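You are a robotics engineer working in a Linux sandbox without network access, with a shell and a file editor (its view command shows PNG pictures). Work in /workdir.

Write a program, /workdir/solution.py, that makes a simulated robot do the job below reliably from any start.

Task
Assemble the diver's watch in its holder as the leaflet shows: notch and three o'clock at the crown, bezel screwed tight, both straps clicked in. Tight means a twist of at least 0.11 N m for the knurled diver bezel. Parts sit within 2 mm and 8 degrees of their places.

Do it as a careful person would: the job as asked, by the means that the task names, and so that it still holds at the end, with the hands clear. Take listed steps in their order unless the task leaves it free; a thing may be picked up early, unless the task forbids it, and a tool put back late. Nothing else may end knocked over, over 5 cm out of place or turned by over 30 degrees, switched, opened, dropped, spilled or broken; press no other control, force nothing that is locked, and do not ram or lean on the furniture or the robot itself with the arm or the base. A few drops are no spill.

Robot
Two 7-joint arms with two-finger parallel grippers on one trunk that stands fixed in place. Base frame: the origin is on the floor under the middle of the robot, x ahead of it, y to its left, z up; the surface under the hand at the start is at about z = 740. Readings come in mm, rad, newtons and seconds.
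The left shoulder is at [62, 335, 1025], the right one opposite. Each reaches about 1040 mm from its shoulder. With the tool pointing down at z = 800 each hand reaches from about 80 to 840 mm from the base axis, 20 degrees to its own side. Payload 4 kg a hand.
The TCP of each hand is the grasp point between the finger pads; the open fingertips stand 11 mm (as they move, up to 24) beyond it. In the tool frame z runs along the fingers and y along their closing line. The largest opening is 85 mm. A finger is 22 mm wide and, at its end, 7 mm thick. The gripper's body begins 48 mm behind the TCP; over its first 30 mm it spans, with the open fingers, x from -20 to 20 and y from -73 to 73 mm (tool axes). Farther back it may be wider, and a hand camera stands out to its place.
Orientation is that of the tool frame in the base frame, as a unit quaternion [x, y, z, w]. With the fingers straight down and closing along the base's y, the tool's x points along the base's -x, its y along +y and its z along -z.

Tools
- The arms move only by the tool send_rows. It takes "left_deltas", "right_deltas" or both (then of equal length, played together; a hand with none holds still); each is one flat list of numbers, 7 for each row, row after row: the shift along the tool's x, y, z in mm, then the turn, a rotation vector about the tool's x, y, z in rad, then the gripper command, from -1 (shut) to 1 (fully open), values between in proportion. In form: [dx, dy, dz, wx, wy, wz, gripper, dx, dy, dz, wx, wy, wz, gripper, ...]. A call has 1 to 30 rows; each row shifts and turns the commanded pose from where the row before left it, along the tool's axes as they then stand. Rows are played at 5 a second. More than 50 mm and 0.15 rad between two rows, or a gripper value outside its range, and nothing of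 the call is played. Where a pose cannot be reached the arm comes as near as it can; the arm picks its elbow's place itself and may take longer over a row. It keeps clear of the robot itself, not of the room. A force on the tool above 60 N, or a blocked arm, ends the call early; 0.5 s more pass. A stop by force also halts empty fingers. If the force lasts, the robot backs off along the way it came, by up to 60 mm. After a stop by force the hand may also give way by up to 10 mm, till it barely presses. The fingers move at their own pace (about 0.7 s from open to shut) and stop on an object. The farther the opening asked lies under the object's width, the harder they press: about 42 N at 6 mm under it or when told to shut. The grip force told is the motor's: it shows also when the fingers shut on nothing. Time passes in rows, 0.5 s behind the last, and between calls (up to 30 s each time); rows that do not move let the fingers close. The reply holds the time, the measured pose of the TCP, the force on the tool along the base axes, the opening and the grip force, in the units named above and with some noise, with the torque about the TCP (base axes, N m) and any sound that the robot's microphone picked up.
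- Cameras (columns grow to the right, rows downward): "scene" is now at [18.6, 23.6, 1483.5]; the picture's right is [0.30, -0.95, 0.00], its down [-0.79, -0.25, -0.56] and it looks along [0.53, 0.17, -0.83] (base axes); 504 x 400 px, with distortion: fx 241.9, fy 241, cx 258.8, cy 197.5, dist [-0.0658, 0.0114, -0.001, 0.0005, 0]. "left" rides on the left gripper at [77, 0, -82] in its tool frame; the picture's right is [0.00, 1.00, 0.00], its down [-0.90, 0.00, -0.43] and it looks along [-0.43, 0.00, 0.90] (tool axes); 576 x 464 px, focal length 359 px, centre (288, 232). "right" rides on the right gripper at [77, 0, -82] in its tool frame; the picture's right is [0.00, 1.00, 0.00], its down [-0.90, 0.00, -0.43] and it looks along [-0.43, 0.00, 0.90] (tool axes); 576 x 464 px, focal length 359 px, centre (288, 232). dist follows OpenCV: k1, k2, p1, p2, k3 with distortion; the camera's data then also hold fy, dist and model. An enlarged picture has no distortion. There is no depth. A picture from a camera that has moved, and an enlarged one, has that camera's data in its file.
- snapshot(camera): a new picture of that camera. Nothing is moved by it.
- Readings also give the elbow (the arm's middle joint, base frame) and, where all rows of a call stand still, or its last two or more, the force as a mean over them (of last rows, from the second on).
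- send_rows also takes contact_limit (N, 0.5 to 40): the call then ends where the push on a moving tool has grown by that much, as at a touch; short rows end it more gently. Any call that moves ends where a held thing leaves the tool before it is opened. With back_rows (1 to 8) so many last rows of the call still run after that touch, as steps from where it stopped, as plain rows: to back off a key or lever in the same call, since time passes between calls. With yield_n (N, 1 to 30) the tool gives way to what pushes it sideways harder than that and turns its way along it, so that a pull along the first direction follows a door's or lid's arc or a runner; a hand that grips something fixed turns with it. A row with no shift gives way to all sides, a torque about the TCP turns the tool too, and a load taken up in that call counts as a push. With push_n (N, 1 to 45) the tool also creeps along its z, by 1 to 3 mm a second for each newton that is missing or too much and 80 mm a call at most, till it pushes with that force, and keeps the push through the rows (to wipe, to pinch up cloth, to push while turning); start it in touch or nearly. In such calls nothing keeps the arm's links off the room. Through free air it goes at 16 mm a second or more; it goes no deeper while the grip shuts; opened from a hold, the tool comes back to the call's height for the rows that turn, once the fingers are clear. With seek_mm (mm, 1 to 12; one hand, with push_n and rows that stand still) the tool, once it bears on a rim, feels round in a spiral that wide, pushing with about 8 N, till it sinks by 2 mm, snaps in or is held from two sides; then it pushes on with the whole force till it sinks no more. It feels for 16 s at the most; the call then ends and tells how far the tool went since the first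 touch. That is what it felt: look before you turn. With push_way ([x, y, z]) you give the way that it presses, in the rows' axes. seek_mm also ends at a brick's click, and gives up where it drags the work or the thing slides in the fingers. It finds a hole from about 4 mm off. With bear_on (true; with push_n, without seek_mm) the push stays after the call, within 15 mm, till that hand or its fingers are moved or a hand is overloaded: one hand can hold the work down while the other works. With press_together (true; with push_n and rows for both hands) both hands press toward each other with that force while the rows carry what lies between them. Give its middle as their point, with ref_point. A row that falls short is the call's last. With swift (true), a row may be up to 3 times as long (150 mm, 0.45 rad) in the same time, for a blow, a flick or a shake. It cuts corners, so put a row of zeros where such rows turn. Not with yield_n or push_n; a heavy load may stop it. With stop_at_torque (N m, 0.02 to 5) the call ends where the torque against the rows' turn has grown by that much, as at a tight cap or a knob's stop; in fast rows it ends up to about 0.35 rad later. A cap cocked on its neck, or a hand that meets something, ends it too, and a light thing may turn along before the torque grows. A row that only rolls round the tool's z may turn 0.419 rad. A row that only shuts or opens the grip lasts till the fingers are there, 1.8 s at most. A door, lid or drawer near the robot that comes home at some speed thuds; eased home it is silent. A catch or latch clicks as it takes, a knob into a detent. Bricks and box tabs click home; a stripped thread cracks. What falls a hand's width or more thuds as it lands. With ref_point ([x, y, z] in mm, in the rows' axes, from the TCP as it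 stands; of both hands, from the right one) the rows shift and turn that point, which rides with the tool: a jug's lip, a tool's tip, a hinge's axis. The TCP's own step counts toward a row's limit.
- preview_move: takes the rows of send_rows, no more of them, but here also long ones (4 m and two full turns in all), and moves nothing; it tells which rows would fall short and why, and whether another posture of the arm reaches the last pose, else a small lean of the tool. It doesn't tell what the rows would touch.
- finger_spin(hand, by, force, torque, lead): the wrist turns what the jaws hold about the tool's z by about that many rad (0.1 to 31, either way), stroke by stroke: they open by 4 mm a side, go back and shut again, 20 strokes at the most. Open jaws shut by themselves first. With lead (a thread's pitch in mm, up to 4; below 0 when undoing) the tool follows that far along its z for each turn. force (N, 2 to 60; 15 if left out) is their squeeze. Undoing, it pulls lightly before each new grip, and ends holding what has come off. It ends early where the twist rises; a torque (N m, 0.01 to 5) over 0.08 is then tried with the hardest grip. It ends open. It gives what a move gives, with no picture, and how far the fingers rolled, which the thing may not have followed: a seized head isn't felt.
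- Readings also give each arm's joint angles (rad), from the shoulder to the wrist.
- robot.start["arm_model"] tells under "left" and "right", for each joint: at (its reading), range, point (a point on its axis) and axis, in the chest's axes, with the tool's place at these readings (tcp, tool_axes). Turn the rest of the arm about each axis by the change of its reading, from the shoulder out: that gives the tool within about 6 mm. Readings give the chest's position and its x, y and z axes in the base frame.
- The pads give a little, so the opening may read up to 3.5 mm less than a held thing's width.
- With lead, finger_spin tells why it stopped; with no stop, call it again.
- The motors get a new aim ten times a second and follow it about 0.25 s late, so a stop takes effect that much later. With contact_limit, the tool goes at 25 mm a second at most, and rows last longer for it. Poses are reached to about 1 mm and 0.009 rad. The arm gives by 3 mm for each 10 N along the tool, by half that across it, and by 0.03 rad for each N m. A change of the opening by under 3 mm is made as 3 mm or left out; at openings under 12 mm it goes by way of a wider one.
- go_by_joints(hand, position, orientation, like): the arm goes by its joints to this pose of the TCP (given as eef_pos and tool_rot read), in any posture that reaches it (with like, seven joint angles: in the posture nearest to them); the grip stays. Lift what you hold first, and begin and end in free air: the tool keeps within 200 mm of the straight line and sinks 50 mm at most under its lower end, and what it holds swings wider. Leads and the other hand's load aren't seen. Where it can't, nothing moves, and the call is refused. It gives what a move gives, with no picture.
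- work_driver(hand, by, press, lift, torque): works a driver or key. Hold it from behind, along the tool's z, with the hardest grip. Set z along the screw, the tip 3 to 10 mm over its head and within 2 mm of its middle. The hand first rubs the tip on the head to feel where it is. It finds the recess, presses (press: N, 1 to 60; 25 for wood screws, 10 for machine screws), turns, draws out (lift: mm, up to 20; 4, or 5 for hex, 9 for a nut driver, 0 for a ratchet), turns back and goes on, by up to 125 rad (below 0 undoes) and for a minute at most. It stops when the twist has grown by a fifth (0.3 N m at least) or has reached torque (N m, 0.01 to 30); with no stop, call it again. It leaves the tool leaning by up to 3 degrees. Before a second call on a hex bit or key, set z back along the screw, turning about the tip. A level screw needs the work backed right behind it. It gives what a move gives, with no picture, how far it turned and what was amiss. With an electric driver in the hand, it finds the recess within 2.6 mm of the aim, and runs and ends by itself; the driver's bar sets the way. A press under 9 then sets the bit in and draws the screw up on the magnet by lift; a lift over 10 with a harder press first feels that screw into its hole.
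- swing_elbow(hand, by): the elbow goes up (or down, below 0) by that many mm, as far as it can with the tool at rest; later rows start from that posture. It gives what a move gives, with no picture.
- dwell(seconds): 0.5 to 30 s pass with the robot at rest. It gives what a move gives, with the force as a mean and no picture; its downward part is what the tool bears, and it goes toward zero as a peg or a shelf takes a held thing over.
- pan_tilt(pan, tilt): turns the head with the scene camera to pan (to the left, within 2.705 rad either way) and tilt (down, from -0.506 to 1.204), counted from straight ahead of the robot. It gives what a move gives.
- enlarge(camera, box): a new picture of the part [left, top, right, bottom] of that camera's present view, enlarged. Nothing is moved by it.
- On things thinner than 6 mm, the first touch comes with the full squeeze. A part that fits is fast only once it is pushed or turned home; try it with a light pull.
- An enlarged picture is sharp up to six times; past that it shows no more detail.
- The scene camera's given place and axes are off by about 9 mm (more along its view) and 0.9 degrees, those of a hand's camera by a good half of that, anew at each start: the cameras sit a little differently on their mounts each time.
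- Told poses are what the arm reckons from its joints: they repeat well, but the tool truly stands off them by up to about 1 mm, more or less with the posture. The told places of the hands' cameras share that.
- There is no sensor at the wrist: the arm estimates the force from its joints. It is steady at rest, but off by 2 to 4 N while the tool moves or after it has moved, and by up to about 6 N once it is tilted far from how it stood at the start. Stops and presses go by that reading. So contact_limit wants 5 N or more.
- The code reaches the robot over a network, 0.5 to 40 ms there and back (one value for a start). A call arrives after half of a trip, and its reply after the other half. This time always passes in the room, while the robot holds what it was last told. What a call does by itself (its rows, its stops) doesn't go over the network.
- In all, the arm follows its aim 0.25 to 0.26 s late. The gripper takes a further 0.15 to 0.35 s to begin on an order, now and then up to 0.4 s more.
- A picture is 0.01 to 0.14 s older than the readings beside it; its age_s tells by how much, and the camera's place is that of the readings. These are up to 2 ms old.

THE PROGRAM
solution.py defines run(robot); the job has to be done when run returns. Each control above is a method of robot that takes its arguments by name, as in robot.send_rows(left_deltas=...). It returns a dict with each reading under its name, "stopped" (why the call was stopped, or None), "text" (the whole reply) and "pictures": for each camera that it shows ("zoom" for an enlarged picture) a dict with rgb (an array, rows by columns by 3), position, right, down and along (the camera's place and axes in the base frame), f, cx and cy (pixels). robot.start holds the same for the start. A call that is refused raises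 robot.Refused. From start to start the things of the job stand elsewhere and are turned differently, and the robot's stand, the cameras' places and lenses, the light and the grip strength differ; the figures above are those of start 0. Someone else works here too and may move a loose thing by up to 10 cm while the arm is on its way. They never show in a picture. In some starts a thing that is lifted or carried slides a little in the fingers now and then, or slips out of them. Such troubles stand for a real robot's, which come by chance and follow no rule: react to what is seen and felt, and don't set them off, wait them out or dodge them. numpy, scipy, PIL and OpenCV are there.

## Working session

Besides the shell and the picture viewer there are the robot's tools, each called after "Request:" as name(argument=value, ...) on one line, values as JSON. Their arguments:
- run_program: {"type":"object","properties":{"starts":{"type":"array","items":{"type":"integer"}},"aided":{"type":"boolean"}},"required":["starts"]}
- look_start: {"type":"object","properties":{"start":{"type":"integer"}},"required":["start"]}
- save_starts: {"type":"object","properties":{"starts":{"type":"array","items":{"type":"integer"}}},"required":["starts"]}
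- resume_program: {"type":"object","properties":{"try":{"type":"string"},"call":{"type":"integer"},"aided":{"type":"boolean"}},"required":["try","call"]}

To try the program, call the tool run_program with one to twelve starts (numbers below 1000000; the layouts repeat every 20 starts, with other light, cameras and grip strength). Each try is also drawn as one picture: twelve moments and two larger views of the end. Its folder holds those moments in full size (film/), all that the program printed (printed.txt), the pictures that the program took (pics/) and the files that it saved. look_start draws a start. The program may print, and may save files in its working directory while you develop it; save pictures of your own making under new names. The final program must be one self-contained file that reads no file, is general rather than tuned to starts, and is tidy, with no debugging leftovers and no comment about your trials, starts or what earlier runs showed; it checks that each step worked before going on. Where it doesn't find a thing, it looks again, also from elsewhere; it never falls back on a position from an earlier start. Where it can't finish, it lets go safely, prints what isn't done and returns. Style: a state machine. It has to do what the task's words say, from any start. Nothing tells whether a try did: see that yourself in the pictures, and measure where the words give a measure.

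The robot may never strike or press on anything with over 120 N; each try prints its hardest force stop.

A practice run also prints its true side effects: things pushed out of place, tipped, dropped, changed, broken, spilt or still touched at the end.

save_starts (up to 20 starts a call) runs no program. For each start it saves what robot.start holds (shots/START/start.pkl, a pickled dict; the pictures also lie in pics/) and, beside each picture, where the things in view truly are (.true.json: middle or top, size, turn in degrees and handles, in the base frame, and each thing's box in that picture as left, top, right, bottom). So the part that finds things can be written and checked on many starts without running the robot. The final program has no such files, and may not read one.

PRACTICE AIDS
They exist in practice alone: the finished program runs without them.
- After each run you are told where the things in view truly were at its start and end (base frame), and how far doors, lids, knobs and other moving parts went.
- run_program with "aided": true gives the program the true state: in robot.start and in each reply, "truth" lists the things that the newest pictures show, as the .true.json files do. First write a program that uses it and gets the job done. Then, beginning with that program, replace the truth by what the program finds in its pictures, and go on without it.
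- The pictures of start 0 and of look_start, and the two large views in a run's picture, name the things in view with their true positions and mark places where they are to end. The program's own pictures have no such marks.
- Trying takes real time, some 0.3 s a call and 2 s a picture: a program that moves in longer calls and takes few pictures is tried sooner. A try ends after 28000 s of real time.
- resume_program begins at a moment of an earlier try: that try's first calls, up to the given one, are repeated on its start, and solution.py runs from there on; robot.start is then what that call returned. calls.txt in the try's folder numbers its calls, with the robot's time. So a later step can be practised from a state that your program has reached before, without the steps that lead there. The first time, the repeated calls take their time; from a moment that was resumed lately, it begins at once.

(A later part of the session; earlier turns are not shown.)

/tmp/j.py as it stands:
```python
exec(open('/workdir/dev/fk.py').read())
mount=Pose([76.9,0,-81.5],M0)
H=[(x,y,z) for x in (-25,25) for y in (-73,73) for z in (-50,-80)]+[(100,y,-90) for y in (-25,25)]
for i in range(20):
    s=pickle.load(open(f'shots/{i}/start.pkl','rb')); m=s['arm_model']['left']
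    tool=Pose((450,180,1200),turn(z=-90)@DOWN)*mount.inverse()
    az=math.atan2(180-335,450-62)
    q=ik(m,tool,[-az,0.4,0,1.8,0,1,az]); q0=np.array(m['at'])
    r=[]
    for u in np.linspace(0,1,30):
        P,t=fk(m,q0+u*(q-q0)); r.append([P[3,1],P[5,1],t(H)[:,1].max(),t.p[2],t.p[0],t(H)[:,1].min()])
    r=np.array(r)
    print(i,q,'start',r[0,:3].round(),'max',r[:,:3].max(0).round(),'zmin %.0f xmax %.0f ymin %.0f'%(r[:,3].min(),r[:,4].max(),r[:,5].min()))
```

```bash
cd /workdir; sed -n 1,360p src/e_job.py
```

```text
# ---------------------------------------------------------------- the job

class State(Enum):
    """For each part: FIND, PICK, one way of putting it, CHECK, then perhaps one way of fastening it."""
    FIND_HOLDER = auto()
    CALIBRATE = auto()
    FIND = auto()
    PICK = auto()
    SET_ASIDE = auto()
    TURN_OVER = auto()
    SET_DOWN = auto()
    SLIDE_IN = auto()
    LAY_ON = auto()
    CHECK = auto()
    CENTRE = auto()
    TIGHTEN = auto()
    SQUARE = auto()
    CLICK = auto()
    NEXT = auto()
    REVIEW = auto()
    NUDGE = auto()
    RECOVER = auto()
    GIVE_UP = auto()
    LEAVE = auto()
    END = auto()


@dataclass(eq=False)
class Step:
    thing: Thing
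    seat: tuple                  # where it belongs, in the frame of the case
    waists: list                 # where the fingers can close on it: x, y, the camera's side, the width there
    brim: float                  # the height in its own frame up to which they touch it
    depth: float                 # how far below the brim the fingertips should go
    put: State
    fasten: State = State.NEXT
    ahead: float = 0.0           # how far from the waist, towards the camera, the middle of the fingers stands
    only_way: bool = False       # no grip but the first leaves the fingers room at the seat
    proud: float = 0.0           # how far above its seat it rests until it is fastened
    inside: bool = False         # it lies inside the case, where the fingers cannot follow it
    squeeze: float = 2.8         # by how much the fingers are told to close beyond its width

    @property
    def width(self):
        return self.waists[0][3]


@dataclass
class Grip:
    tool: Pose
    waist: np.ndarray            # the point between the fingers, in the part's frame
    width: float
    pitch: float
    grounded: bool               # the fingertips go down until they touch
    proper: bool                 # the part can be taken to its seat like this


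def diameters(width, first=0, sides=range(-45, 135, 15)):
    return [(0, 0, first + side, width) for side in sorted(sides, key=abs)]


def crossways(*places):
    return [(0, y, 90, width) for y, width in places]


STEPS = [
    Step(CASE, (0, 0, 0), diameters(46.3, 90, range(-30, 31, 15)), 6.7, 3.7, State.SET_DOWN, only_way=True),
    Step(RING, (0, 0, 2), diameters(37.7), 5.25, 3.4, State.SET_DOWN, inside=True),
    Step(MOVEMENT, (0, 0, 2.2), diameters(38), 5.5, 3.4, State.SET_DOWN, inside=True),
    Step(CROWN, (19.4, 0, 0.2), [(7.15, 0, 0, 8.3)], 4.9, 3.3, State.SLIDE_IN, State.NUDGE, ahead=9, only_way=True),
    Step(DIAL_RING, (0, 0, 7.8), diameters(37.7), 2, 3.8, State.SET_DOWN, inside=True),
    Step(CRYSTAL, (0, 0, 9.9), diameters(38.3), 2.65, 3.5, State.SET_DOWN, inside=True),
    Step(BEZEL, (0, 0, 6.9), diameters(46.5), 5.7, 4.2, State.LAY_ON, State.TIGHTEN, proud=1.5),
    Step(SHORT_STRAP, (0, 68.5, 2.1), crossways((-25.5, 23.4), (-14, 22.9), (-2, 22.3), (12, 22)), 3.4, 5.4,
         State.LAY_ON, State.SQUARE, proud=1.2, squeeze=6.5),
    Step(LONG_STRAP, (0, -81.25, 2.1), crossways((38.25, 23.4), (24, 22.9), (10, 22.4), (-4, 21.9), (-18, 21.4)), 3.4, 5.4,
         State.LAY_ON, State.SQUARE, proud=1.2, squeeze=5)]
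CROWN_STEP = STEPS[3]
SURVEY_ORDER = [BEZEL, DIAL_RING, RING, CASE, LONG_STRAP, SHORT_STRAP, MOVEMENT, CROWN, CRYSTAL]

OUTLOOKS = [(450, 180, 1200), (380, 250, 1160), (400, 30, 1160), (560, 60, 1160), (560, 280, 1160)]
HOLDER_HEIGHT = 24.0
STAND = -5.0                          # heights count from the holder's top
LEVELS = (STAND, -15, -24, 2, 11)     # what a part may lie on: a stand, a board, the mat, a rail, the case
CLEAR = 21.0                          # what is this far above the holder's top passes over everything
BITE, CORNER_BITE = 2.7, 1.5          # how far the fingers have to reach below a brim to hold
CORNER_PITCH = 45                     # so pitched, the fingers' corners pinch what is too flat for their ends
RIM = 11.9                            # fingertips this far above it just clear the open case
BEZEL_WIDTH, BEZEL_GRIP = 46.5, 8.6
CROWN_END, CASE_PLAY = 30.3, 1.1
MAX_TROUBLES = 8
MEETING = np.array([450.0, 0.0, TABLE_Z + 130])     # where the hands meet
_ROLL = -45


class Assembly:
    def __init__(self, robot):
        self.robot, self.arm, self.helper = robot, Arm(robot, "left"), Arm(robot, "right")
        self.steps = list(STEPS)
        self.overview = None          # the latest wide views
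        self.calibrated = False
        self.holder = None            # poses in the base frame
        self.case = None
        self.part = None
        self.places = {}              # where each part may be, the likeliest first
        self.boards = []              # (board, pose)
        self.grip = None
        self.grips_tried = []         # the tool's poses in grips that have failed
        self.held = None              # the part's pose in the tool frame while it is held
        self.lost_at = None           # about where the part was when it slipped out
        self.placed = False           # the part has been let go at its seat
        self.troubles = 0             # what has gone wrong with this part so far
        self.tries = Counter()        # how often each state has been entered for this part

    def run(self, state=State.FIND_HOLDER):
        while state is not State.END:
            self.tries[state] += 1
            try:
                state = getattr(self, state.name.lower())()
            except (Trouble, self.robot.Refused) as trouble:
                print(f"{state.name}, {self.step.thing.name if self.steps else 'watch'}: {trouble}")
                self.troubles += 1
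                if state in (State.GIVE_UP, State.LEAVE):
                    state = State.LEAVE if state is State.GIVE_UP else State.END
                else:
                    state = State.GIVE_UP if self.troubles > MAX_TROUBLES else State.RECOVER

    @property
    def step(self):
        return self.steps[0]

    @property
    def seat(self):
        return (self.case or self.holder) * Pose(self.step.seat)

    @property
    def rest(self):
        """Where the part lies once it is let go, before it is fastened."""
        return self.seat.shifted(UP * self.step.proud)

    @property
    def outwards(self):
        """The way from the case to a strap's seat. It is zero for the other parts."""
        return self.case.R[:, 1] * np.sign(self.step.seat[1])

    @property
    def watch(self):
        """The parts that are in place, with their poses."""
        return [(step.thing, self.case * Pose(step.seat)) for step in STEPS if step not in self.steps]

    def relief(self):
        """The heights of all that is known, bar the part itself and the stand that it lies on."""
        bodies = [(thing.solids, pose) for thing, pose in [(HOLDER, self.holder), *self.watch]]
        bodies += [([box(-x, x, -y, y, 0, 12)], pose) for step in self.steps[1:]
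                   for (x, y), pose in zip([step.thing.covers], self.places[step.thing])]
        for board, pose in self.boards:
            stands = [(solids, pose * Pose((*at, 0))) for at, solids in board.values()]
            bodies += [(BOARD, pose)] + [stand for stand in stands if math.dist(stand[1].p, self.part.p) > 5]
        return Relief(self.holder.p, bodies)

    # ------------------------------------------------------------ moving and looking

    def lowest(self, tool):
        """The height of the lowest point of the fingers and of what they hold, with the tool at a pose."""
        points = finger_ends(self.arm.width)
        if self.held is not None:
            points = np.r_[points, outline(self.step.thing.solids, self.held, UP, 3)[0]]
        return tool(points)[:, 2].min()

    def travel_over(self, goal):
        """Up, then across to above a pose of the tool, clear of everything."""
        arm, clear = self.arm, self.holder.p[2] + CLEAR
        arm.rise(clear - 1 - self.lowest(arm.aim))
        margin = 0
        if self.held is None:
            arm.opening, margin = 85.0, tip_length(0) - tip_length(arm.width)
        arm.cross_to(goal.shifted(UP * max(0, clear + margin - self.lowest(goal))))

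    def travel(self, tips, side):
        self.travel_over(self.arm.over(tips, side, 0))

    def views_of(self, point, side, size):
        """Two views of a point. The hand steps aside towards the holder, and stays aside if it holds a part."""
        axes = turn(z=side)
        across = math.copysign(40, (self.holder.p - point) @ axes[:, 1])
        views = []
        for aside in ((-45, across, 0), (0, 0, 0) if self.held is None else (-45, -across, 0)):
            self.travel(point + axes @ aside, side)
            views.append(self.arm.look(point, size))
        return views

    def read_overview(self, things, taken):
        """Note where in the latest wide views the things may be."""
        top = self.holder.p[2] if self.holder else TABLE_Z + HOLDER_HEIGHT
        self.places.update(survey(self.overview, things, [*self.overview[0].eye.p[:2], top], taken))

    def look_again(self, outlook):
        """Take wide views and seek the part in them, wherever nothing else is known to be."""
        thing, taken = self.step.thing, [(HOLDER, self.holder), *self.watch]
        taken += [(step.thing, pose) for step in self.steps[1:] for pose in self.places[step.thing][:1]]
        if thing.clear:                       # it looks much like an empty stand
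            taken += [(other, pose * Pose((*at, 0))) for board, pose in self.boards
                      for other, (at, _) in board.items() if other is not thing]
        self.overview = self.arm.look_down_from(outlook)
        self.read_overview([thing], taken)
        if self.lost_at:
            self.places[thing].insert(1, self.lost_at)
            self.lost_at = None

    def inspect(self, guess):
        """The part's pose if it lies near a guess, or None. It is sought on a stand first, then lying anyhow."""
        thing, levels = self.step.thing, self.holder.p[2] + np.array(LEVELS)
        if thing.round:
            square = [pose.yaw for board, pose in self.boards if thing in board] or [self.holder.yaw]
            guess = guess.facing(self.arm.azimuth(guess.p) if self.arm.lean(guess.p) else square[0])
        elif thing is CASE:
            guess = guess.facing(self.holder.yaw + wrap(guess.yaw - self.holder.yaw, 180))
        span = 30 if self.troubles else 20
        views = self.views_of(guess([0, 0, thing.top]), guess.yaw + self.step.waists[0][2], 2 * (thing.reach + span) - 10)
        pose, met = locate(views, thing, guess, span, levels[:1], [(0, 0)], self.watch)
        if self.troubles or met < 1.3 * thing.sure or pose.tilt > 4 or abs(pose.p[2] - levels[0]) > 2.5:
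            pose, met = max((pose, met), locate(views, thing, guess, span, levels, [(0, 0)] + thing.leans, self.watch),
                            key=lambda result: result[1])
        if met < thing.sure:
            return None
        level = levels[np.abs(levels - pose.p[2]).argmin()]
        if abs(level - pose.p[2]) < 2.5 and pose.tilt < 4:
            pose = fit_level(views, thing, pose.shifted(UP * (level - pose.p[2]) / 2), self.watch)[0]
            pose.p[2] = level
        if thing is CASE:
            self.travel(pose([50, 0, 0]), pose.yaw)
            if not hole_is_ahead(self.arm.look(pose([0, 0, 5]), 55), pose):
                pose = pose.facing(pose.yaw + 180)
        return pose

    def measure_case(self, views=None):
        """Find where the case stands in the play that the holder gives it."""
        views = views or self.views_of(self.holder([0, 0, 6]), self.holder.yaw, 75)
        others = dict(self.watch[1:])
        body = CLOSED_CASE if others.pop(BEZEL, None) else CASE
        if self.placed and self.case:
            others[self.step.thing] = self.rest
        pose, met = fit_level(views, body, self.case or self.holder, others.items())
        free, free_met = fit(views, body, pose, (1.5, 1.5, 2.5, 4, 4, 2), others.items())
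        lifted = free_met > 1.25 * met and (free.p[2] - self.holder.p[2] > 2.2 or free.tilt > 3.5)
        if met < CASE.sure or lifted or np.linalg.norm(pose.p - self.holder.p) > 2.5:
            raise Trouble("the case is not seated in the holder")
        self.case = pose

    def measure_hold(self):
        """Look how the part sits in the fingers now."""
        arm, thing = self.arm, self.step.thing
        self.need_hold()
        expected = arm.tool * self.held
        view = arm.look(expected([0, 0, thing.top / 2]), 2 * thing.reach + 22)
        fingertips = Pose(arm.tips, arm.tool.R)
        (pose, met), (slid, slid_met) = (fit([view], thing, expected, doubt, about=fingertips) for doubt in
                                         ((0.3, 0.15, 0.1, 0.3, 1.5, 1), (3, 0.2, 2, 0.5, 8, 5)))
        if slid_met > 1.2 * met:
            pose, met = slid, slid_met
        if met > thing.sure:
            self.held = arm.tool.inverse() * pose

    def need_hold(self):
        if not self.arm.holds:
            raise Trouble("it has slipped out of the fingers")

    def carry_to(self, target):
        """Bring the part above a pose, and return the tool's pose that puts it there."""
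        self.travel_over(target * self.held.inverse())
        self.measure_hold()
        return target * self.held.inverse()

    def let_go(self):
        self.need_hold()
        self.arm.open_to(self.grip.width + 8)
        self.held, self.placed = None, True
        return State.CHECK

    # ------------------------------------------------------------ getting ready

    def find_holder(self):
        self.helper.park()
        self.holder, self.arm.camera.mount = None, self.arm.told_mount
        self.overview = self.arm.look_down_from(OUTLOOKS[self.troubles % len(OUTLOOKS)])
        self.arm.camera.gain[:] = 105 / np.mean([view.raw for view in self.overview])
        self.read_overview([HOLDER], [])
        if not self.places[HOLDER]:
            raise Trouble("the holder is not in sight")
        self.holder = self.places[HOLDER][0]
        return State.CALIBRATE

    def calibrate(self):
        """Learn how the camera sits on the hand from views of the holder, and the height by touching it."""
        arm, first, sightings = self.arm, self.holder, []
        for side, aside in ((0, (0, 0, 70)), (0, (-60, 45, 45)), (90, (0, 0, 45)), (90, (-50, -45, 110)),
                            (-90, (0, 0, 110)), (-90, (-60, 45, 45)), (-90, (0, 0, 35))):
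            self.travel(self.holder.p + turn(z=side) @ aside, side)
            view = arm.look(self.holder([0, 0, -10]), 125)
            attitudes = [turn(z=self.holder.yaw + swing) for swing in (-3, 0, 3)]
            guesses = []
            for z in (-8, 0, 8) if len(sightings) < 3 else (0,):
                found = zip(search(view, HOLDER, self.holder([0, 0, HOLDER.top + z]), 25, attitudes), attitudes)
                (top, _), attitude = max(found, key=lambda result: result[0][1])
                guesses.append(Pose(top - UP * HOLDER.top, attitude))
            seen, met = max((fit([view], HOLDER, guess, (2, 2, 5, 1, 1, 2)) for guess in guesses),
                            key=lambda result: result[1])
            if met > HOLDER.sure:
                sightings.append((view, view.eye, seen))
                self.holder, miss = calibrate(arm.camera, arm.told_mount, first, sightings)
            if not sightings:
                raise Trouble("that is not the holder")
        if len(sightings) < 6 or miss > 0.5:
            raise Trouble("the views of the holder do not agree")
        self.holder = self.holder.level()
        higher = self.touch(self.holder.p + UP * 15, self.holder.yaw, 30) - self.holder.p[2]
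        self.holder = self.holder.shifted(UP * higher)
        arm.camera.mount = arm.camera.mount.shifted(-UP * higher)
        balance(sightings[-1][0], self.holder)
        self.read_overview(SURVEY_ORDER, [(HOLDER, self.holder)])
        poses = [board_under(self.places, board, self.holder.p[2] + STAND) for board in BOARDS]
        self.boards = [(board, pose) for board, pose in zip(BOARDS, poses) if pose]
        self.calibrated, self.troubles = True, 0
        return State.FIND

    def touch(self, above, side, depth):
        """The height of what the shut fingers meet under a point."""
        arm = self.arm
        self.travel(above, side)
        arm.open_to(0)
        arm.move(arm.over(above, side, 0), step=8)
        if arm.feel(-UP, depth, 5) < 5:
            raise Trouble("the fingers met nothing")
        return arm.tips[2]

    # ------------------------------------------------------------ one part

    def find(self):
        step, self.placed = self.step, False
        for outlook in [None, *OUTLOOKS]:
            if outlook:
                self.look_again(outlook)
            while self.places[step.thing]:
                self.part = self.inspect(self.places[step.thing].pop(0))
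                if self.part:
                    self.places[step.thing].insert(0, self.part)
                    near = math.dist(self.part.p[:2], self.seat.p[:2]) < 5
                    self.placed = near and (self.tries[State.CENTRE] < 4 if step.inside else not self.tries[State.CHECK])
                    return State.CHECK if self.placed else State.PICK
        print(f"The {step.thing.name} is nowhere to be seen.")
        return State.GIVE_UP

    def grips(self):
        """The ways to take the part that leave room for the fingers, each with its cost."""
        arm, step, part, relief = self.arm, self.step, self.part, self.relief()
        stances = [(step.ahead, 0, 0)] + [(ahead, 0, 20) for ahead in (0, 7, -7) if ahead != step.ahead]
        if step.thing.round and step.brim < BITE + 0.5:
            stances.append((0, CORNER_PITCH, 40))
        for (rank, (x, y, side, width)), (ahead, pitch, cost) in itertools.product(enumerate(step.waists), stances):
            waist, across = np.array([x, y, step.brim]), part.R @ turn(z=side)[:, 1]
```

```bash
cd /workdir; sed -n 361,710p src/e_job.py
```

```text
            side, slope = math.degrees(math.atan2(across[1], across[0])) - 90, abs(across[2])
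            if pitch:
                azimuth = arm.azimuth(part.p)
                side = azimuth + 90 + wrap(side - azimuth - 90, 180)
                cost += abs(side - azimuth - 75) / 5 if 45 < side - azimuth < 110 else math.inf
            tips = part(waist) + turn(z=side) @ [ahead, 0, -step.depth - slope * width / 2]
            width *= math.sqrt(1 - slope ** 2)
            tool = arm.over(tips, side, width, pitch)
            ends = tool(finger_ends(width, 9))
            higher = max(0.0, (relief.under(ends) - ends[:, 2]).max())
            if step.depth - higher < (CORNER_BITE if pitch else BITE) or slope > (0.2 if step.thing.round else 0.7):
                continue
            first = rank == 0 and ahead == step.ahead
            proper = slope < 0.08 and part.tilt < (20 if step.thing.reach < 20 else 6) and (first or not step.only_way)
            cost += rank * (not pitch) + 100 * slope + 60 * (not proper) + 4 * higher
            cost += 100 * sum(math.dist(tool.p, other.p) < 8 and abs(wrap(tool.yaw - other.yaw, 180)) < 25
                              for other in self.grips_tried)
            yield cost, Grip(tool.shifted(UP * higher), waist, width, pitch, higher > 0, proper)

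    def pick(self):
        arm, step, part = self.arm, self.step, self.part
        cost, grip = min(self.grips(), key=lambda option: option[0], default=(math.inf, None))
        if cost == math.inf:
            raise Trouble("there is no room for the fingers")
        self.grip = grip
        self.grips_tried.append(grip.tool)
        self.travel_over(grip.tool)
        arm.open_to(grip.width + 9)
        arm.move(grip.tool.shifted(UP * 5), step=5, contact_limit=8)
        arm.land(grip.tool.shifted(UP * 0.6 * grip.grounded))
        if grip.grounded:
            arm.shift(-UP * SMALL_STEP)
        arm.open_to(grip.width - step.squeeze)
        if not arm.holds or arm.width > grip.width + 2.5:
            raise Trouble("the fingers did not get hold of it")
        self.grips_tried, arm.heard = [], ""
        if step.thing.round and not step.thing.key and grip.proper:
            part = part.facing(grip.tool.yaw + (self.seat.yaw - arm.azimuth(self.seat.p) - 75 if grip.pitch else 0))
        self.held = arm.tool.inverse() * part
        if not grip.proper:
            return State.SET_ASIDE
        square = turn(x=-math.degrees(math.asin(self.held.R[1, 2]))) @ self.held.R
        self.held = Pose(self.held(grip.waist) * [1, 0, 1] - square @ grip.waist, square)
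        return step.put

    def free_spot(self, arm, tool, part, ys):
        """The nearest place with a y in that range where a part so held can lie flat and be taken again."""
        step, relief = self.steps[0], self.relief()
        (x, y, _, width), (half_x, half_y), flat = step.waists[0], np.add(step.thing.covers, 5), Pose(R=turn(z=part.yaw))
        needed = np.r_[flat(box(-half_x, half_x, -half_y, half_y, 0, 0).face(2)),
                       flat(Tube(0, width / 2 + 20, 0, 0, (x, y)).face(2)), tool(finger_ends(arm.width, 12)) - part.p]
        x, y = grid(self.holder.p[0] - 110, self.holder.p[0] + 130, *ys, 6)
        heights = relief.under(np.c_[x, y][:, None] + needed[:, :2])
        spots = np.c_[x, y, heights.max(1)]
        costs = np.linalg.norm(spots - part.p, axis=1) + [20 * self.arm.lean(spot) for spot in spots]
        return Pose(spots[np.argmin(costs + 1000 * np.ptp(heights, axis=1))], flat.R)

    def lay_down(self, arm, spot):
        """From above a spot, lower what the hand holds until it bears on it, and let go."""
        arm.feel(-UP, arm.tips[2] - spot.p[2], 2.5)
        arm.relax()
        arm.open_to(arm.width + 9)
        self.places[self.steps[0].thing] = [spot]

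    def set_aside(self):
        """Lay a part that leant or was hemmed in on a free place, to take it properly from there."""
        arm = self.arm
        spot = self.free_spot(arm, self.grip.tool, self.part, self.holder.p[1] + np.array([-200, 220]))
        goal = self.grip.tool.shifted(spot.p - self.part.p)
        goal = goal.shifted(UP * (spot.p[2] + 4 - self.lowest(goal)))
        self.travel_over(goal)
        arm.move(goal, step=5, contact_limit=8)
        self.lay_down(arm, spot)
        self.held = None
        if self.tries[State.SET_ASIDE] > 2:
            raise Trouble("it does not come to lie flat")
        return State.FIND

    def turn_over(self):
        """Hold the part out to the other hand, which takes it from the far side and lays it down right way up."""
        arm, helper, step = self.arm, self.helper, self.steps[0]
        upright = self.held * Pose((0, 0, step.thing.height), turn(y=180))
        fingers_at = upright.local(arm.tool.local(arm.tips))
        across = upright.R[1]
        if step.thing.reach < 40:
            x, y, side, width = 0, 0, math.degrees(math.atan2(across[1], across[0])), step.width
        else:
            x, y, side, width = max(step.waists, key=lambda waist: abs(waist[1] - fingers_at[1]))
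        options = []
        for half_turn in (0, 180):
            taking = Pose((x, y, step.brim - step.depth - 1), turn(z=side + half_turn) @ DOWN) * Pose((0, 0, -tip_length(width)))
            options.append(taking)
        giving = Pose(MEETING, turn(z=-90) @ turn(y=-90) @ DOWN @ turn(z=_ROLL)) * Pose((0, 0, -tip_length(arm.width)))
        taking = max(options, key=lambda taking: (giving * upright * taking).R[2, 0])
        helper.opening = width + 12
        self.travel_over(arm.over(MEETING + np.array([0, 60, 0]), 0, 0))
        arm.cross_to(giving)
        goal = arm.tool * upright * taking
        helper.swing_to(helper.over(MEETING + np.array([0, -280, 60]), helper.bearing(goal), 0))
        helper.cross_to(goal * Pose((0, 0, -120)))
        helper.move(goal * Pose((0, 0, -15)), step=10)
        helper.move(goal, step=4, may_stop=True, contact_limit=8)
        helper.open_to(width - step.squeeze - 2)
        if not helper.holds:
            raise Trouble("the other hand did not get hold of it")
        arm.open_to(arm.width + 12)
        self.held = None
        arm.move(arm.aim * Pose((0, 0, -60)), step=10)
        arm.cross_to(arm.over(MEETING + np.array([0, 280, 60]), 0, 0))
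        part = Pose(MEETING, turn(z=self.holder.yaw))
        tool = part * taking
        if step.thing.round:
            part = part.facing(part.yaw + 45 - tool.yaw)
        elif abs(wrap(tool.yaw - 45)) > 90:
            part = part.facing(part.yaw + 180)
        spot = self.free_spot(helper, part * taking, part, (-100, 100))
        helper.cross_to(spot.shifted(UP * 70) * taking)
        helper.move(spot.shifted(UP * 8) * taking, step=8, contact_limit=8)
        self.lay_down(helper, spot)
        helper.park()
        return State.FIND

    def set_down(self):
        """Lower the part as far as the fingers can go with it, and let it drop the rest."""
        arm, step = self.arm, self.step
        goal = self.carry_to(self.seat.shifted(UP * 0.3))
        if step.inside:
            tips = goal([(*at, tip_length(arm.width)) for at in corners(11, arm.width / 2)])
            goal = goal.shifted(UP * max(0, self.holder.p[2] + RIM - tips[:, 2].min()))
        arm.move(goal.shifted(UP * 8), step=6, rest=0)
        arm.land(goal)
        return self.let_go()

    def slide_in(self):
        """Line the crown's stem up with the hole, and push it in until the knob meets the case."""
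        arm, outwards, run_up = self.arm, self.case.R[:, 0], 17.5
        goal = self.carry_to(self.seat.shifted(outwards * run_up))
        arm.move(goal.shifted(3 * outwards), step=5, contact_limit=12)
        arm.land(goal, back=outwards)
        arm.feel(-outwards, run_up + 4, 3.5)
        if self.seat.local((arm.tool * self.held).p)[0] > 1.5:
            arm.move(goal.shifted(3 * outwards), step=4)
            raise Trouble("the stem does not go into its hole")
        arm.shift(outwards * ((arm.tool.p - arm.aim.p) @ outwards - 0.5), step=4)
        return self.let_go()

    def lay_on(self):
        """Lower the part until it bears on the case. A strap comes in at a slant, past the bezel's edge."""
        arm, step = self.arm, self.step
        back = unit(UP + 0.3 * self.outwards)
        above, width = self.rest.shifted(5 * back), arm.width
        goal = self.carry_to(above)
        arm.move(goal.shifted(5 * back), step=6, rest=0)
        arm.land(goal, back=back, askew=0.35)
        if arm.width > width + 2:             # squashed rubber has sprung back
            self.measure_hold()
            arm.land(above * self.held.inverse(), back=back, askew=0.35)
        arm.feel(-back, 9, 3)
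        if self.rest.local(arm.tool(self.held(self.grip.waist)))[2] - step.brim > 1.2:
            raise Trouble("it catches on the case")
        arm.relax()
        return self.let_go()

    def check(self):
        """Look whether the part has come to rest at its seat."""
        step = self.step
        views = self.views_of((self.seat.p + self.holder.p) / 2 + UP * 6, self.holder.yaw, 70 + math.hypot(*step.seat[:2]))
        self.places[step.thing].insert(0, self.seat)
        try:
            self.measure_case(views)
        finally:
            self.placed = False
        if step.thing is CASE:
            return State.NEXT
        self.part, met = find_near(views, step.thing, self.rest, (1, 0, 0) if step.thing is CROWN else UP, self.watch)
        off = self.rest.inverse() * self.part
        if met < step.thing.sure:
            raise Trouble("it is not at its seat")
        if step.thing is CROWN:
            self.placed = math.hypot(*off.p[1:]) < 3
        else:
            self.placed = np.linalg.norm(off.p) < (1.8 if step.inside else 2.5) and off.tilt < 3.5 and abs(off.yaw) < 6
        if self.placed:
            return step.fasten
        if step.inside and self.tries[State.CENTRE] < 4:
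            self.placed = True
            return State.CENTRE
        raise Trouble("it lies askew")

    def centre(self):
        """Push a part that hangs on the rim towards the middle, so that it drops in."""
        arm, step, off = self.arm, self.step, self.part.p - self.case.p
        side = wrap(math.degrees(math.atan2(off[1], off[0])) + 90 + 45, 180) - 45
        tips = self.case([0, 0, RIM])
        self.travel(tips, side)
        arm.open_to(step.width + 16)
        arm.move(arm.over(tips + UP * 5, side, step.width), step=5, contact_limit=12)
        arm.land(arm.over(tips, side, step.width))
        arm.open_to(step.width)
        arm.open_to(step.width + 8)
        return State.CHECK

    def tighten(self):
        """Screw the bezel down in strokes that keep clear of the crown, until it takes a firm twist."""
        arm, step, tips = self.arm, self.step, self.case([0, 0, BEZEL_GRIP])
        start, end = (arm.over(tips, self.holder.yaw + swing, step.width) for swing in (48, -48))
        self.travel(tips, start.yaw)
        snug = False
        for _ in range(24):
            arm.open_to(step.width + 8)
            arm.land(start, within=0.5)
            if not snug:
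                arm.open_to(step.width - step.squeeze - 0.7)
                snug = arm.move(end, turn_step=5.7, may_stop=True, stop_at_torque=0.2)
                continue
            arm.open_to(step.width - 10)
            idle = arm.twist
            for angle in range(3, 96, 3):
                arm.move(Pose(start.p, turn(z=-angle) @ start.R), rest=2)
                if arm.twist - idle > 0.3:
                    arm.move(Pose(start.p, turn(z=4.5 - angle) @ start.R))
                    arm.open_to(step.width + 8)
                    return State.NEXT
            snug = False
        raise Trouble("the bezel does not get tight")

    def square(self):
        """Take the watch by its bezel and set it straight in the play that the holder gives it.

        It goes against the pins opposite the next strap, so that clicking that in cannot turn it.
        """
        arm, away = self.arm, -self.outwards if self.steps else np.zeros(3)
        goal = self.holder.shifted(CASE_PLAY * away)
        self.measure_case()
        for _ in range(3):
            if abs(wrap(self.case.yaw - goal.yaw)) < 0.7 and math.dist(self.case.p, goal.p) < 0.7:
                break
            arm.open_to(BEZEL_WIDTH + 8)
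            arm.land(arm.over(self.case([0, 0, BEZEL_GRIP]), self.case.yaw, BEZEL_WIDTH))
            arm.open_to(BEZEL_WIDTH - 3)
            arm.move(arm.over(goal([0, 0, BEZEL_GRIP]) + 1.5 * away, goal.yaw, BEZEL_WIDTH))
            arm.open_to(BEZEL_WIDTH + 8)
            self.measure_case()
        return State.NUDGE if not self.steps else State.CLICK if self.placed else State.FIND

    def click(self):
        """Press the strap's end down between the lugs, leaning on the bezel so that the case cannot tip."""
        arm, side, outwards = self.arm, self.case.yaw + 90, self.outwards
        above, slant = self.case.p + outwards * 35.2 + UP * 9.5, 0.35 + 0.1 * min(self.tries[State.CLICK], 3)
        self.travel(above, side)
        arm.open_to(0)
        arm.land(arm.over(above, side, 0))
        arm.move(rest=2)
        idle, push = arm.force, np.zeros(3)
        for _ in range(18):
            if "snap" in arm.heard or push[2] > 46:
                break
            inwards = np.clip((max(5, slant * (push[2] + 4)) - push @ outwards) / 1.5, -2, 3)
            arm.shift(-UP * SMALL_STEP - outwards * inwards, rest=2)
            push = arm.force - idle
        arm.move(Pose(arm.tool.p + outwards, arm.aim.R), step=4)
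        if "snap" not in arm.heard:
            self.placed = False
            raise Trouble("it does not click in")
        return State.NEXT

    def next(self):
        self.steps.pop(0)
        self.placed, self.troubles, self.tries, self.grips_tried = False, 0, Counter(), []
        return State.SQUARE if BEZEL in dict(self.watch) else State.FIND

    # ------------------------------------------------------------ the whole watch

    def nudge(self):
        """Push the crown home with the edge of the shut fingers, and draw back slowly so that it does not sag."""
        arm, outwards = self.arm, self.case.R[:, 0]
        home = self.case([CROWN_END + 11, 0, 2])
        self.travel(home + 14 * outwards, self.case.yaw)
        arm.open_to(0)
        goal = arm.over(home, self.case.yaw, 0)
        arm.move(goal.shifted(14 * outwards), step=5, contact_limit=12)
        arm.move(goal.shifted(3 * outwards), step=2.5)
        arm.feel(-outwards, 14, 5)
        out = self.holder.local(arm.tips)[0] - 11 - CROWN_END + CASE_PLAY
        arm.move(goal.shifted(3 * outwards), step=0.4, rest=2)
        if out < -3:
            self.steps, self.placed = self.steps or [CROWN_STEP], False
            raise Trouble("the crown is not in the case")
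        if out > 1.5:
            raise Trouble("the crown does not go home")
        self.measure_case()
        return State.NEXT if self.steps else State.REVIEW

    def review(self):
        """Nothing holds the crown in, so look whether it has stayed."""
        views = self.views_of(self.holder([10, 0, 6]), self.holder.yaw, 80)
        self.measure_case(views)
        others = dict(self.watch)
        seat = others.pop(CROWN)
        crown, met = find_near(views, CROWN, seat, (1, 0, 0), others.items())
        if met < CROWN.sure or np.linalg.norm(crown.p - seat.p) > 1.5:
            raise Trouble("the crown is not at its seat")
        print("The watch is assembled.")
        return State.LEAVE

    # ------------------------------------------------------------ trouble and ending

    def recover(self):
        """Get the hand free, and choose where to take up the work again."""
        arm = self.arm
        arm.relax()
        if not self.calibrated:
            return State.FIND_HOLDER
        if not self.steps:
            return State.NUDGE
        if self.held is not None and arm.holds:
            if self.case and self.grip.proper:
                self.measure_case()
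            return self.step.put if self.grip.proper else State.SET_ASIDE
        if self.held is not None:
            self.lost_at, self.held = (arm.tool * self.held).level(), None
            self.lost_at.p[2] = self.holder.p[2] + STAND
            self.places[self.step.thing] = []
        arm.open_to(max(arm.opening, self.step.width + 8))
        return State.CHECK if self.placed else State.FIND

    def give_up(self):
        """Put back what the hand holds."""
        arm = self.arm
        print("Not done:", ", ".join(step.thing.name for step in self.steps) or "the last look at the crown")
        arm.relax()
        if self.held is not None and arm.holds:
            arm.move(self.carry_to(self.part), step=4, may_stop=True, contact_limit=8)
        return State.LEAVE

    def leave(self):
        arm = self.arm
        arm.open_to(max(arm.opening, arm.width + 8))
        arm.rise(TABLE_Z + 170 - arm.tips[2])
        return State.END


def run(robot):
    Assembly(robot).run()
```

```bash
cd /workdir; cat src/z_debug.py; cat dev/e.py dev/t.py dev/j.py dev/kin.py dev/res.py dev/lg.sh dev/clk.sh; cat /tmp/x.py; ls /tmp/src_* | head -3
```

```text
# ======== development only ========
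import pickle as _pk, time as _time, traceback as _tb
np.set_printoptions(suppress=True, precision=2, linewidth=200)
_D = dict(job=None, n=0, views=0, state="", log=open("log.txt", "w"), truth={})
def _log(*a):
    print(*a, file=_D["log"], flush=True)
def _ps(p): return "%s yaw %.1f tilt %.1f" % (p.p, p.yaw, p.tilt)
def _rel(p):
    j = _D["job"]
    return _ps(j.holder.inverse() * p) if j and j.holder else _ps(p)
_call = Arm.call
def _dcall(self, control, **k):
    r = _call(self, control, **k); _D["n"] += 1
    extra = [x for x in r["text"].splitlines() if x.startswith(("heard", "stopped")) or _D["state"] == "TURN_OVER" and not x.startswith(("left_", "right_", "time", "chest", "head", "truth", "pic"))]
    if extra: _log("      !", _D["n"], control, [x[:160] for x in extra])
    if control == "send_rows" and _D["state"] in ("CLICK", "TIGHTEN", "SLIDE_IN", "LAY_ON", "CENTRE", "SQUARE", "NUDGE") and _D["job"].holder:
        h = _D["job"].holder
        _log("      .", _D["n"], "tips", h.local(self.tips), "b %.1f" % wrap(self.tool.yaw - h.yaw), "F", self.force @ h.R, "Mz", self.twist, "w", self.width, self.read("grip_force"))
    if control == "send_rows" and _D["state"] == "TURN_OVER":
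        _log("      .", _D["n"], self.hand, "tips", self.tips, "z", self.tool.R[:, 2], "off %.1f" % np.linalg.norm(self.tool.p - self.aim.p), "F", self.force, "w", self.width, self.read("grip_force"), self.read("joint angles"))
    if "left_elbow" in r and r["left_elbow"][1] > _D.get("elbow", 300) + 10:
        _D["elbow"] = r["left_elbow"][1]; _log("      elbow", r["left_elbow"], self.tool.p, r["left_joint angles"])
    for t in r.get("truth", []):
        if any(w in t["name"] for w in ("diver", "casing", "dial movement", "orange dial", "parts board")):
            v = (t["centre"], t["yaw"], t["tilt"], t["foot_top_z"])
            if _D["truth"].get(t["name"]) != v:
                _D["truth"][t["name"]] = v; _log("      T", t["name"], *v)
    return r
Arm.call = _dcall
_picture = Arm.picture
def _dpicture(self, *a):
    v = _picture(self, *a); _D["views"] += 1; v.id = _D["views"]
    j = _D["job"]; P = lambda p: None if p is None else (p.p, p.R)
    _pk.dump(dict(rgb=v.raw, f=v.f, centre=v.centre, tool=P(v.tool), width=v.width, mount=P(v.camera.mount), gain=v.camera.gain.copy(),
                  state=_D["state"], step=len(STEPS) - len(j.steps), holder=P(j.holder), case=P(j.case), held=P(j.held), part=P(j.part), truth=dict(_D["truth"])),
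             open("v%03d.pkl" % v.id, "wb"))
    return v
Arm.picture = _dpicture
_fit = fit
def fit(views, thing, pose, doubt, others=(), about=None):
    p, met = _fit(views, thing, pose, doubt, others, about)
    d = (about or pose).inverse() * p * pose.inverse() * (about or pose)
    _log("    fit", thing.name, [v.id for v in views], _rel(p), "met %.2f" % met, "moved", d.p, Rotation.from_matrix(d.R).as_rotvec(degrees=True))
    _pk.dump((thing.name, [v.id for v in views], (p.p, p.R), met, (pose.p, pose.R), doubt, [(t.name, (q.p, q.R)) for t, q in others], about and (about.p, about.R), _D["state"]), open("fits.pkl", "ab"))
    return p, met
_calibrate = calibrate
def calibrate(camera, told, holder, sightings):
    h, miss = _calibrate(camera, told, holder, sightings)
    d = told.inverse() * camera.mount
    _log("    cal", d.p, Rotation.from_matrix(d.R).as_rotvec(degrees=True), _ps(h), "miss %.2f" % miss)
    return h, miss
_survey = survey
def survey(views, things, middle, taken):
    r = _survey(views, things, middle, taken)
    for t, ps_ in r.items(): _log("    survey", t.name, [(*np.round(p.p[:2]).tolist(), round(p.yaw)) for p in ps_])
    return r
_land = Arm.land
def _dland(self, goal, *a, **k):
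    n = _D["n"]
    try: _land(self, goal, *a, **k)
    finally:
        t = [0, 0, tip_length(self.width)]
        _log("    land", _D["n"] - n, self.tool(t) - goal(t), "yaw %.2f" % wrap(self.tool.yaw - goal.yaw), "F", self.force)
Arm.land = _dland
_P = lambda p: None if p is None else (p.p, p.R)
_Q = lambda p: None if p is None else Pose(*p)
def _snap(j, name):
    a = j.arm
    _pk.dump(dict(n=_D["n"], state=name, step=len(STEPS) - len(j.steps), holder=_P(j.holder), case=_P(j.case), part=_P(j.part), held=_P(j.held), placed=j.placed,
                  places={t.name: [_P(p) for p in ps] for t, ps in j.places.items()}, aim=_P(a.aim), opening=a.opening, shoulder=a.shoulder, told=_P(a.told_mount), mount=_P(a.camera.mount),
                  gain=a.camera.gain.copy(), frame=a.frame, focus=a.focus, centre=a.centre, heard=a.heard, boards=[(BOARDS.index(b), _P(p)) for b, p in j.boards], grip=j.grip and (_P(j.grip.tool), j.grip.waist, j.grip.width, j.grip.pitch, j.grip.grounded, j.grip.proper), troubles=j.troubles, lost_at=_P(j.lost_at), tries={k.name: v for k, v in j.tries.items() if k.name != name}), open("snap.pkl", "ab"))
def _restore(robot, d):
    _init = Arm.__init__
    def init(a, robot, hand):
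        a.robot, a.hand, a.reading, a.heard = robot, hand, robot.start, d["heard"]
        if hand == "right":
            a.shoulder = d["shoulder"] * [1, -1, 1]
            if "right_eef_pos" in robot.start: a.aim, a.opening = a.tool, min(85, a.width)
            return
        a.aim, a.opening, a.shoulder, a.told_mount = _Q(d["aim"]) or a.tool, d["opening"], d["shoulder"], _Q(d["told"])
        a.camera = Camera(_Q(d["mount"])); a.camera.gain = d["gain"] if "gain" in d else 1.08 / d["white"]; a.frame, a.focus, a.centre = d["frame"], d["focus"], d["centre"]
    Arm.__init__ = init
    j = Assembly(robot); _D["n"] = d["n"]; _D["job"] = j
    j.steps = STEPS[d["step"]:]; j.calibrated = True
    j.holder, j.case, j.part, j.held, j.placed = _Q(d["holder"]), _Q(d["case"]), _Q(d["part"]), _Q(d["held"]), d["placed"]
    by = {t.name: t for t in SURVEY_ORDER + [HOLDER]}
    j.places = {by[k]: [_Q(p) for p in v] for k, v in d["places"].items()}
    j.tries = Counter({State[k]: v for k, v in d["tries"].items()})
    j.boards = [(BOARDS[i], _Q(p)) for i, p in d.get("boards", [])]; j.troubles = d.get("troubles", 0); j.lost_at = _Q(d.get("lost_at"))
    j.grip = d.get("grip") and Grip(_Q(d["grip"][0]), *d["grip"][1:])
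    return j
def _resume(b):
    import base64
    d = _D["snap"] = _pk.loads(base64.b64decode(b))
    return lambda robot: _restore(robot, d).run(State[d["state"]])
def _wrap(name):
    f = getattr(Assembly, name.lower())
    def g(self):
        _D["job"], _D["state"] = self, name
        _snap(self, name)
        if _D.get("stop") == (name, len(STEPS) - len(self.steps)): return State.END
        _log("%s %s  call %d t %.0f cpu %.0f w %.1f/%.1f" % (name, self.step.thing.name if self.steps else "", _D["n"], self.arm.reading["time_s"], _time.process_time(), self.arm.width, self.arm.reading["left_grip_force"]),
             ("holder " + _ps(self.holder)) if name == "FIND" and len(self.steps) == 9 else "")
        try: return f(self)
        except Exception as e:
            _log("  TROUBLE", repr(e)); raise
    setattr(Assembly, name.lower(), g)
for _s in State:
    if hasattr(Assembly, _s.name.lower()): _wrap(_s.name)
_grips = Assembly.grips
def _dgrips(self):
    g = sorted(_grips(self), key=lambda o: o[0])
    for c, x in g[:1]: _log("    grip of", len(g), "part", _ps(self.part), "cost %.0f" % c, "side %.0f" % x.tool.yaw, "tips", x.tool([0, 0, tip_length(x.width)]) - self.part.p, "pitch", x.pitch, "grounded", x.grounded, "proper", x.proper)
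    return g
Assembly.grips = _dgrips
def _stress(drops=1, only=range(9), seed=0):
    rng = np.random.default_rng(seed + int(_time.time())); done = Counter(); cross = Arm.cross_to
    def cross_to(a, goal):
        j = _D["job"]; n = len(STEPS) - len(j.steps)
        if j.held is None or _D["state"] not in ("SET_DOWN", "SLIDE_IN", "LAY_ON") or done[n] >= drops or n not in only: return cross(a, goal)
        done[n] += 1; j.troubles = 0
        way = a.way_to(goal, 25, 8); k = int(rng.integers(0, max(1, len(way) - 1)))
        rows = list(a.rows_to(goal, 25, 8))[:k + 3]
        _log("  DROP at row", k, "of", len(way))
        a.opening = a.width - 3
        a.call("send_rows", left_deltas=[float(v) for i, r in enumerate(rows) for v in (*r, ((j.grip.width + 8) if i >= k else j.grip.width - j.step.squeeze) / 42.5 - 1)])
        a.opening, a.aim = j.grip.width + 8, a.tool
        a.move(rest=3, may_stop=True)
        raise Trouble("dropped on purpose")
    Arm.cross_to = cross_to
import re
def sub(f,a,b,n=1):
    p='/workdir/src/'+f; s=open(p).read()
    assert s.count(a)>=1,(f,a)
    assert n==0 or s.count(a)==n,(f,a,s.count(a))
    open(p,'w').write(s.replace(a,b))
def between(f,a,b,new):
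    p='/workdir/src/'+f; s=open(p).read()
    assert s.count(a)==1,(f,a,s.count(a)); i=s.index(a); j=s.index(b,i+1) if b else len(s)
    open(p,'w').write(s[:i]+new+s[j:])
import sys,pickle,glob,time
for f in sorted(glob.glob('/workdir/src/[a-c]_*.py')): exec(compile(open(f).read(),f,'exec'))
np.set_printoptions(suppress=True,precision=2,linewidth=200)
M0=np.array([[0,-0.903,-0.431],[1,0,0],[0,-0.431,0.903]]); M0=Rotation.from_matrix(M0).as_matrix()
def camera0(cal=True):
    c=np.array([-6.552,2.876,6.963,0.017,-0.433,-0.203])
    m=Pose([76.9,0,-81.5],M0)
    return Camera(m.changed(c) if cal else m)
def mkview(cam,pic,rd):
    C=Rotation.from_matrix(np.c_[pic['right'],pic['down'],pic['along']]).as_matrix()
    return View(cam,pic,Pose(rd.get('left_eef_pos',pic['position']-C@M0.T@[76.9,0,-81.5]),C@M0.T),rd.get('left_width',85))
def load(cam,f):
    pic,rd=pickle.load(open(f if f.startswith('/') else '/workdir/runs/'+f.replace('/','_start0/')+'.pkl','rb'))
    return mkview(cam,pic,rd)
def draw(v,items,s=1.5,text=''):
    im=cv2.resize(v.raw[...,::-1].copy(),None,fx=s,fy=s,interpolation=cv2.INTER_CUBIC)
    for it in items:
        th,pose=it[:2]
        P,T=v.edges(th,pose,0.7,it[2] if len(it)>2 else ())
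        for u in (v.project(P)+.5)*s-.5: cv2.circle(im,tuple(np.rint(u*8).astype(int)),7,(0,0,255),-1,cv2.LINE_AA,3)
    cv2.putText(im,text,(5,16),0,0.55,(0,255,255),1,cv2.LINE_AA)
    return im
def sheet(ims,cols,out='/tmp/m.png'):
    ims=list(ims); ims+=[ims[0]*0]*(-len(ims)%cols)
    cv2.imwrite(out,np.vstack([np.hstack(ims[i:i+cols]) for i in range(0,len(ims),cols)]))
def ps(p): return '%s yaw %.2f tilt %.2f'%(p.p,p.yaw,p.tilt)
NAMES={'steel diver case':CASE,'notched casing ring':RING,'blue dial movement':MOVEMENT,'stemmed diver crown':CROWN,'orange dial ring':DIAL_RING,'thick diver crystal':CRYSTAL,'knurled diver bezel':BEZEL,'short diver strap':SHORT_STRAP,'long diver strap':LONG_STRAP}
def rect(v,pose,x0,x1,y0,y1,z,px=0.05,step=1,text=''):
    X,Y=np.meshgrid(np.arange(x0,x1,px)+px/2,np.arange(y1,y0,-px)-px/2)
    uv=v.project(pose(np.dstack([X,Y,X*0+z]))).astype(np.float32)
    im=cv2.remap(v.raw[...,::-1].copy(),uv,None,cv2.INTER_CUBIC)
    for x in np.arange(np.ceil(x0/step)*step,x1,step):
        u=int((x-x0)/px); cv2.line(im,(u,0),(u,10 if x%5 else 22),(0,0,255),1)
        if x%5==0: cv2.putText(im,'%g'%x,(u+2,32),0,0.45,(0,0,255),1,cv2.LINE_AA)
    for y in np.arange(np.ceil(y0/step)*step,y1,step):
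        u=int((y1-y)/px); cv2.line(im,(0,u),(10 if y%5 else 22,u),(0,0,255),1)
        if y%5==0: cv2.putText(im,'%g'%y,(24,u+4),0,0.45,(0,0,255),1,cv2.LINE_AA)
    cv2.putText(im,text,(60,im.shape[0]-8),0,0.5,(0,255,255),1,cv2.LINE_AA)
    return im
GAINS={'041_start9':190/111,'041_start16':190/158,'041_start17':190/212,'041_start11':190/155,'041_start18':190/156}
PP=lambda x: None if x is None else Pose(*x)
def lv(run,i,cam=None):
    d=pickle.load(open(glob.glob(f'/workdir/runs/{run}*/v{i:03d}.pkl')[0],'rb'))
    if cam is None:
        cam=Camera(PP(d['mount'])); cam.gain=d['gain'] if 'gain' in d else np.float32(GAINS.get(run,1.08)/d['white'])
    v=View(cam,dict(rgb=d['rgb'],f=d['f'],cx=d['centre'][0]+.5,cy=d['centre'][1]+.5),PP(d['tool']),d['width']); v.d=d; v.id=i
    return v
def fits(run):
    out=[]
    with open(glob.glob(f'/workdir/runs/{run}*/fits.pkl')[0],'rb') as f:
        while True:
            try: out.append(pickle.load(f))
            except EOFError: return out
BY={t.name:t for t in (HOLDER,*NAMES.values())}
def escore(groups,thing,sig=0.15):
    tot=n=0
    for g in groups:
        vs,pose=g[:2]
        for v in vs:
            P,T=v.edges(thing,pose,0.7,g[2] if len(g)>2 else ())
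            if len(P)==0: continue
            s,o,_=edge_profiles(v,pose,P,T); tot+=(s*np.exp(-0.5*(o/sig)**2)).max(1).sum(); n+=len(P)
    return tot/n
def tune(make,par,groups,rounds=2,doubt=(.5,.5,.5,.3,.3,1),steps=(-.6,-.3,-.12,.12,.3,.6),fixed=()):
    for r in range(rounds):
        th=make(**par)
        for g in groups: g[1]=fit(g[0],th,g[1],doubt,g[2] if len(g)>2 else ())[0]
        best=escore(groups,th)
        for k in par:
            if k in fixed: continue
            x0=par[k]
            for d in steps:
                q=dict(par); q[k]=round(x0+d/(r+1)**.5,2); s=escore(groups,make(**q))
                if s>best: best,par=s,q
        print(r,'%.3f'%best,par,[ps(g[1]) for g in groups[:2]],flush=True)
    return par
# exec: loads the dev build offline; job(run,state,step,nth) restores a job from a snapshot
import os,glob,pickle,sys,time
os.makedirs('/tmp/w',exist_ok=True); os.chdir('/tmp/w')
for f in sorted(glob.glob('/workdir/src/*.py')): exec(compile(open(f).read(),f,'exec'))
def snaps(run):
    out=[]
    with open(glob.glob(f'/workdir/runs/{run}*/snap.pkl')[0],'rb') as f:
        while True:
            try: out.append(pickle.load(f))
            except EOFError: return out
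def job(run,state,step,nth=0,width=None):
    d=[x for x in snaps(run) if x['state']==state and x['step']==step][nth]
    class R: start={'left_eef_pos':d['aim'][0],'left_tool_rot':Rotation.from_matrix(d['aim'][1]).as_quat(),'left_width':width or d['opening']}
    return _restore(R,d)
exec(open('/workdir/dev/t.py').read())
S=pickle.load(open('/workdir/shots/0/start.pkl','rb'))
DOWN=np.diag([1.,-1,-1])
def fk(hand,q):
    m=S['arm_model'][hand]; T=Pose(); pts=[]
    for at,p,a,x in zip(m['at'],m['point'],m['axis'],q):
        R=Rotation.from_rotvec(np.array(a)*(x-at)).as_matrix(); pts.append(T(p)+S['chest position'])
        T=T*Pose(np.array(p)-R@p,R)
    return (T*Pose(m['tcp'],np.array(m['tool_axes']).T)).shifted(S['chest position']),np.array(pts)
def ik(hand,goal,q0):
    def f(q):
        T,_=fk(hand,q); return np.r_[T.p-goal.p,300*Rotation.from_matrix(T.R@goal.R.T).as_rotvec(),10*q[2]]
    r=least_squares(f,q0); return r.x,r.cost
# usage: res.py RUN STATE STEP [nth] : prints the line to append, and the call to stderr
import sys,pickle,glob,base64
run,state,step=sys.argv[1:4]; nth=int(sys.argv[4]) if len(sys.argv)>4 else 0
out=[]
with open(glob.glob(f'/workdir/runs/{run}*/snap.pkl')[0],'rb') as f:
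    while True:
        try: out.append(pickle.load(f))
        except EOFError: break
d=[x for x in out if x['state']==state and x['step']==int(step)][nth]
print('call',d['n'],file=sys.stderr)
print('run = _resume(%r)'%base64.b64encode(pickle.dumps(d)).decode())
#!/bin/bash
# usage: lg.sh run from to
grep -v "search\|survey\| cal \|fit holder" /workdir/runs/$1*/log.txt | awk "/$2/{f=1} f&&/$3/{exit} f" | cut -c1-${4:-170} | sed 's/  */ /g'
#!/bin/bash
# truth of case and straps at each state from the first strap on
awk '/^LAY_ON short|^LAY_ON long/{f=1} / T steel/{c=$5 $6 $8} / T short/{s=$5 $6 $8} / T long/{l=$5 $6 $8} f&&/^[A-Z]/&&!/^(FIND|PICK|RECOVER|LEAVE)/{print $1,$2,"case",c,"short",s,"long",l} f&&/heard/{print "  snap"}' /workdir/runs/$1/log.txt | sed 's/\.0//g'
def run(robot):
    j=_restore(robot,_D["snap"]); arm=j.arm
    for n in (1,6,8):
        j.steps=STEPS[n:]; j.case=j.holder
        Assembly.watch=property(lambda s:[(CASE,s.holder)])
        j.find(); j.pick(); j.turn_over()
        j.views_of(j.places[j.step.thing][0].p,-90,2*j.step.thing.reach+30)
/tmp/src_035:
a_geometry.py
b_things.py
```

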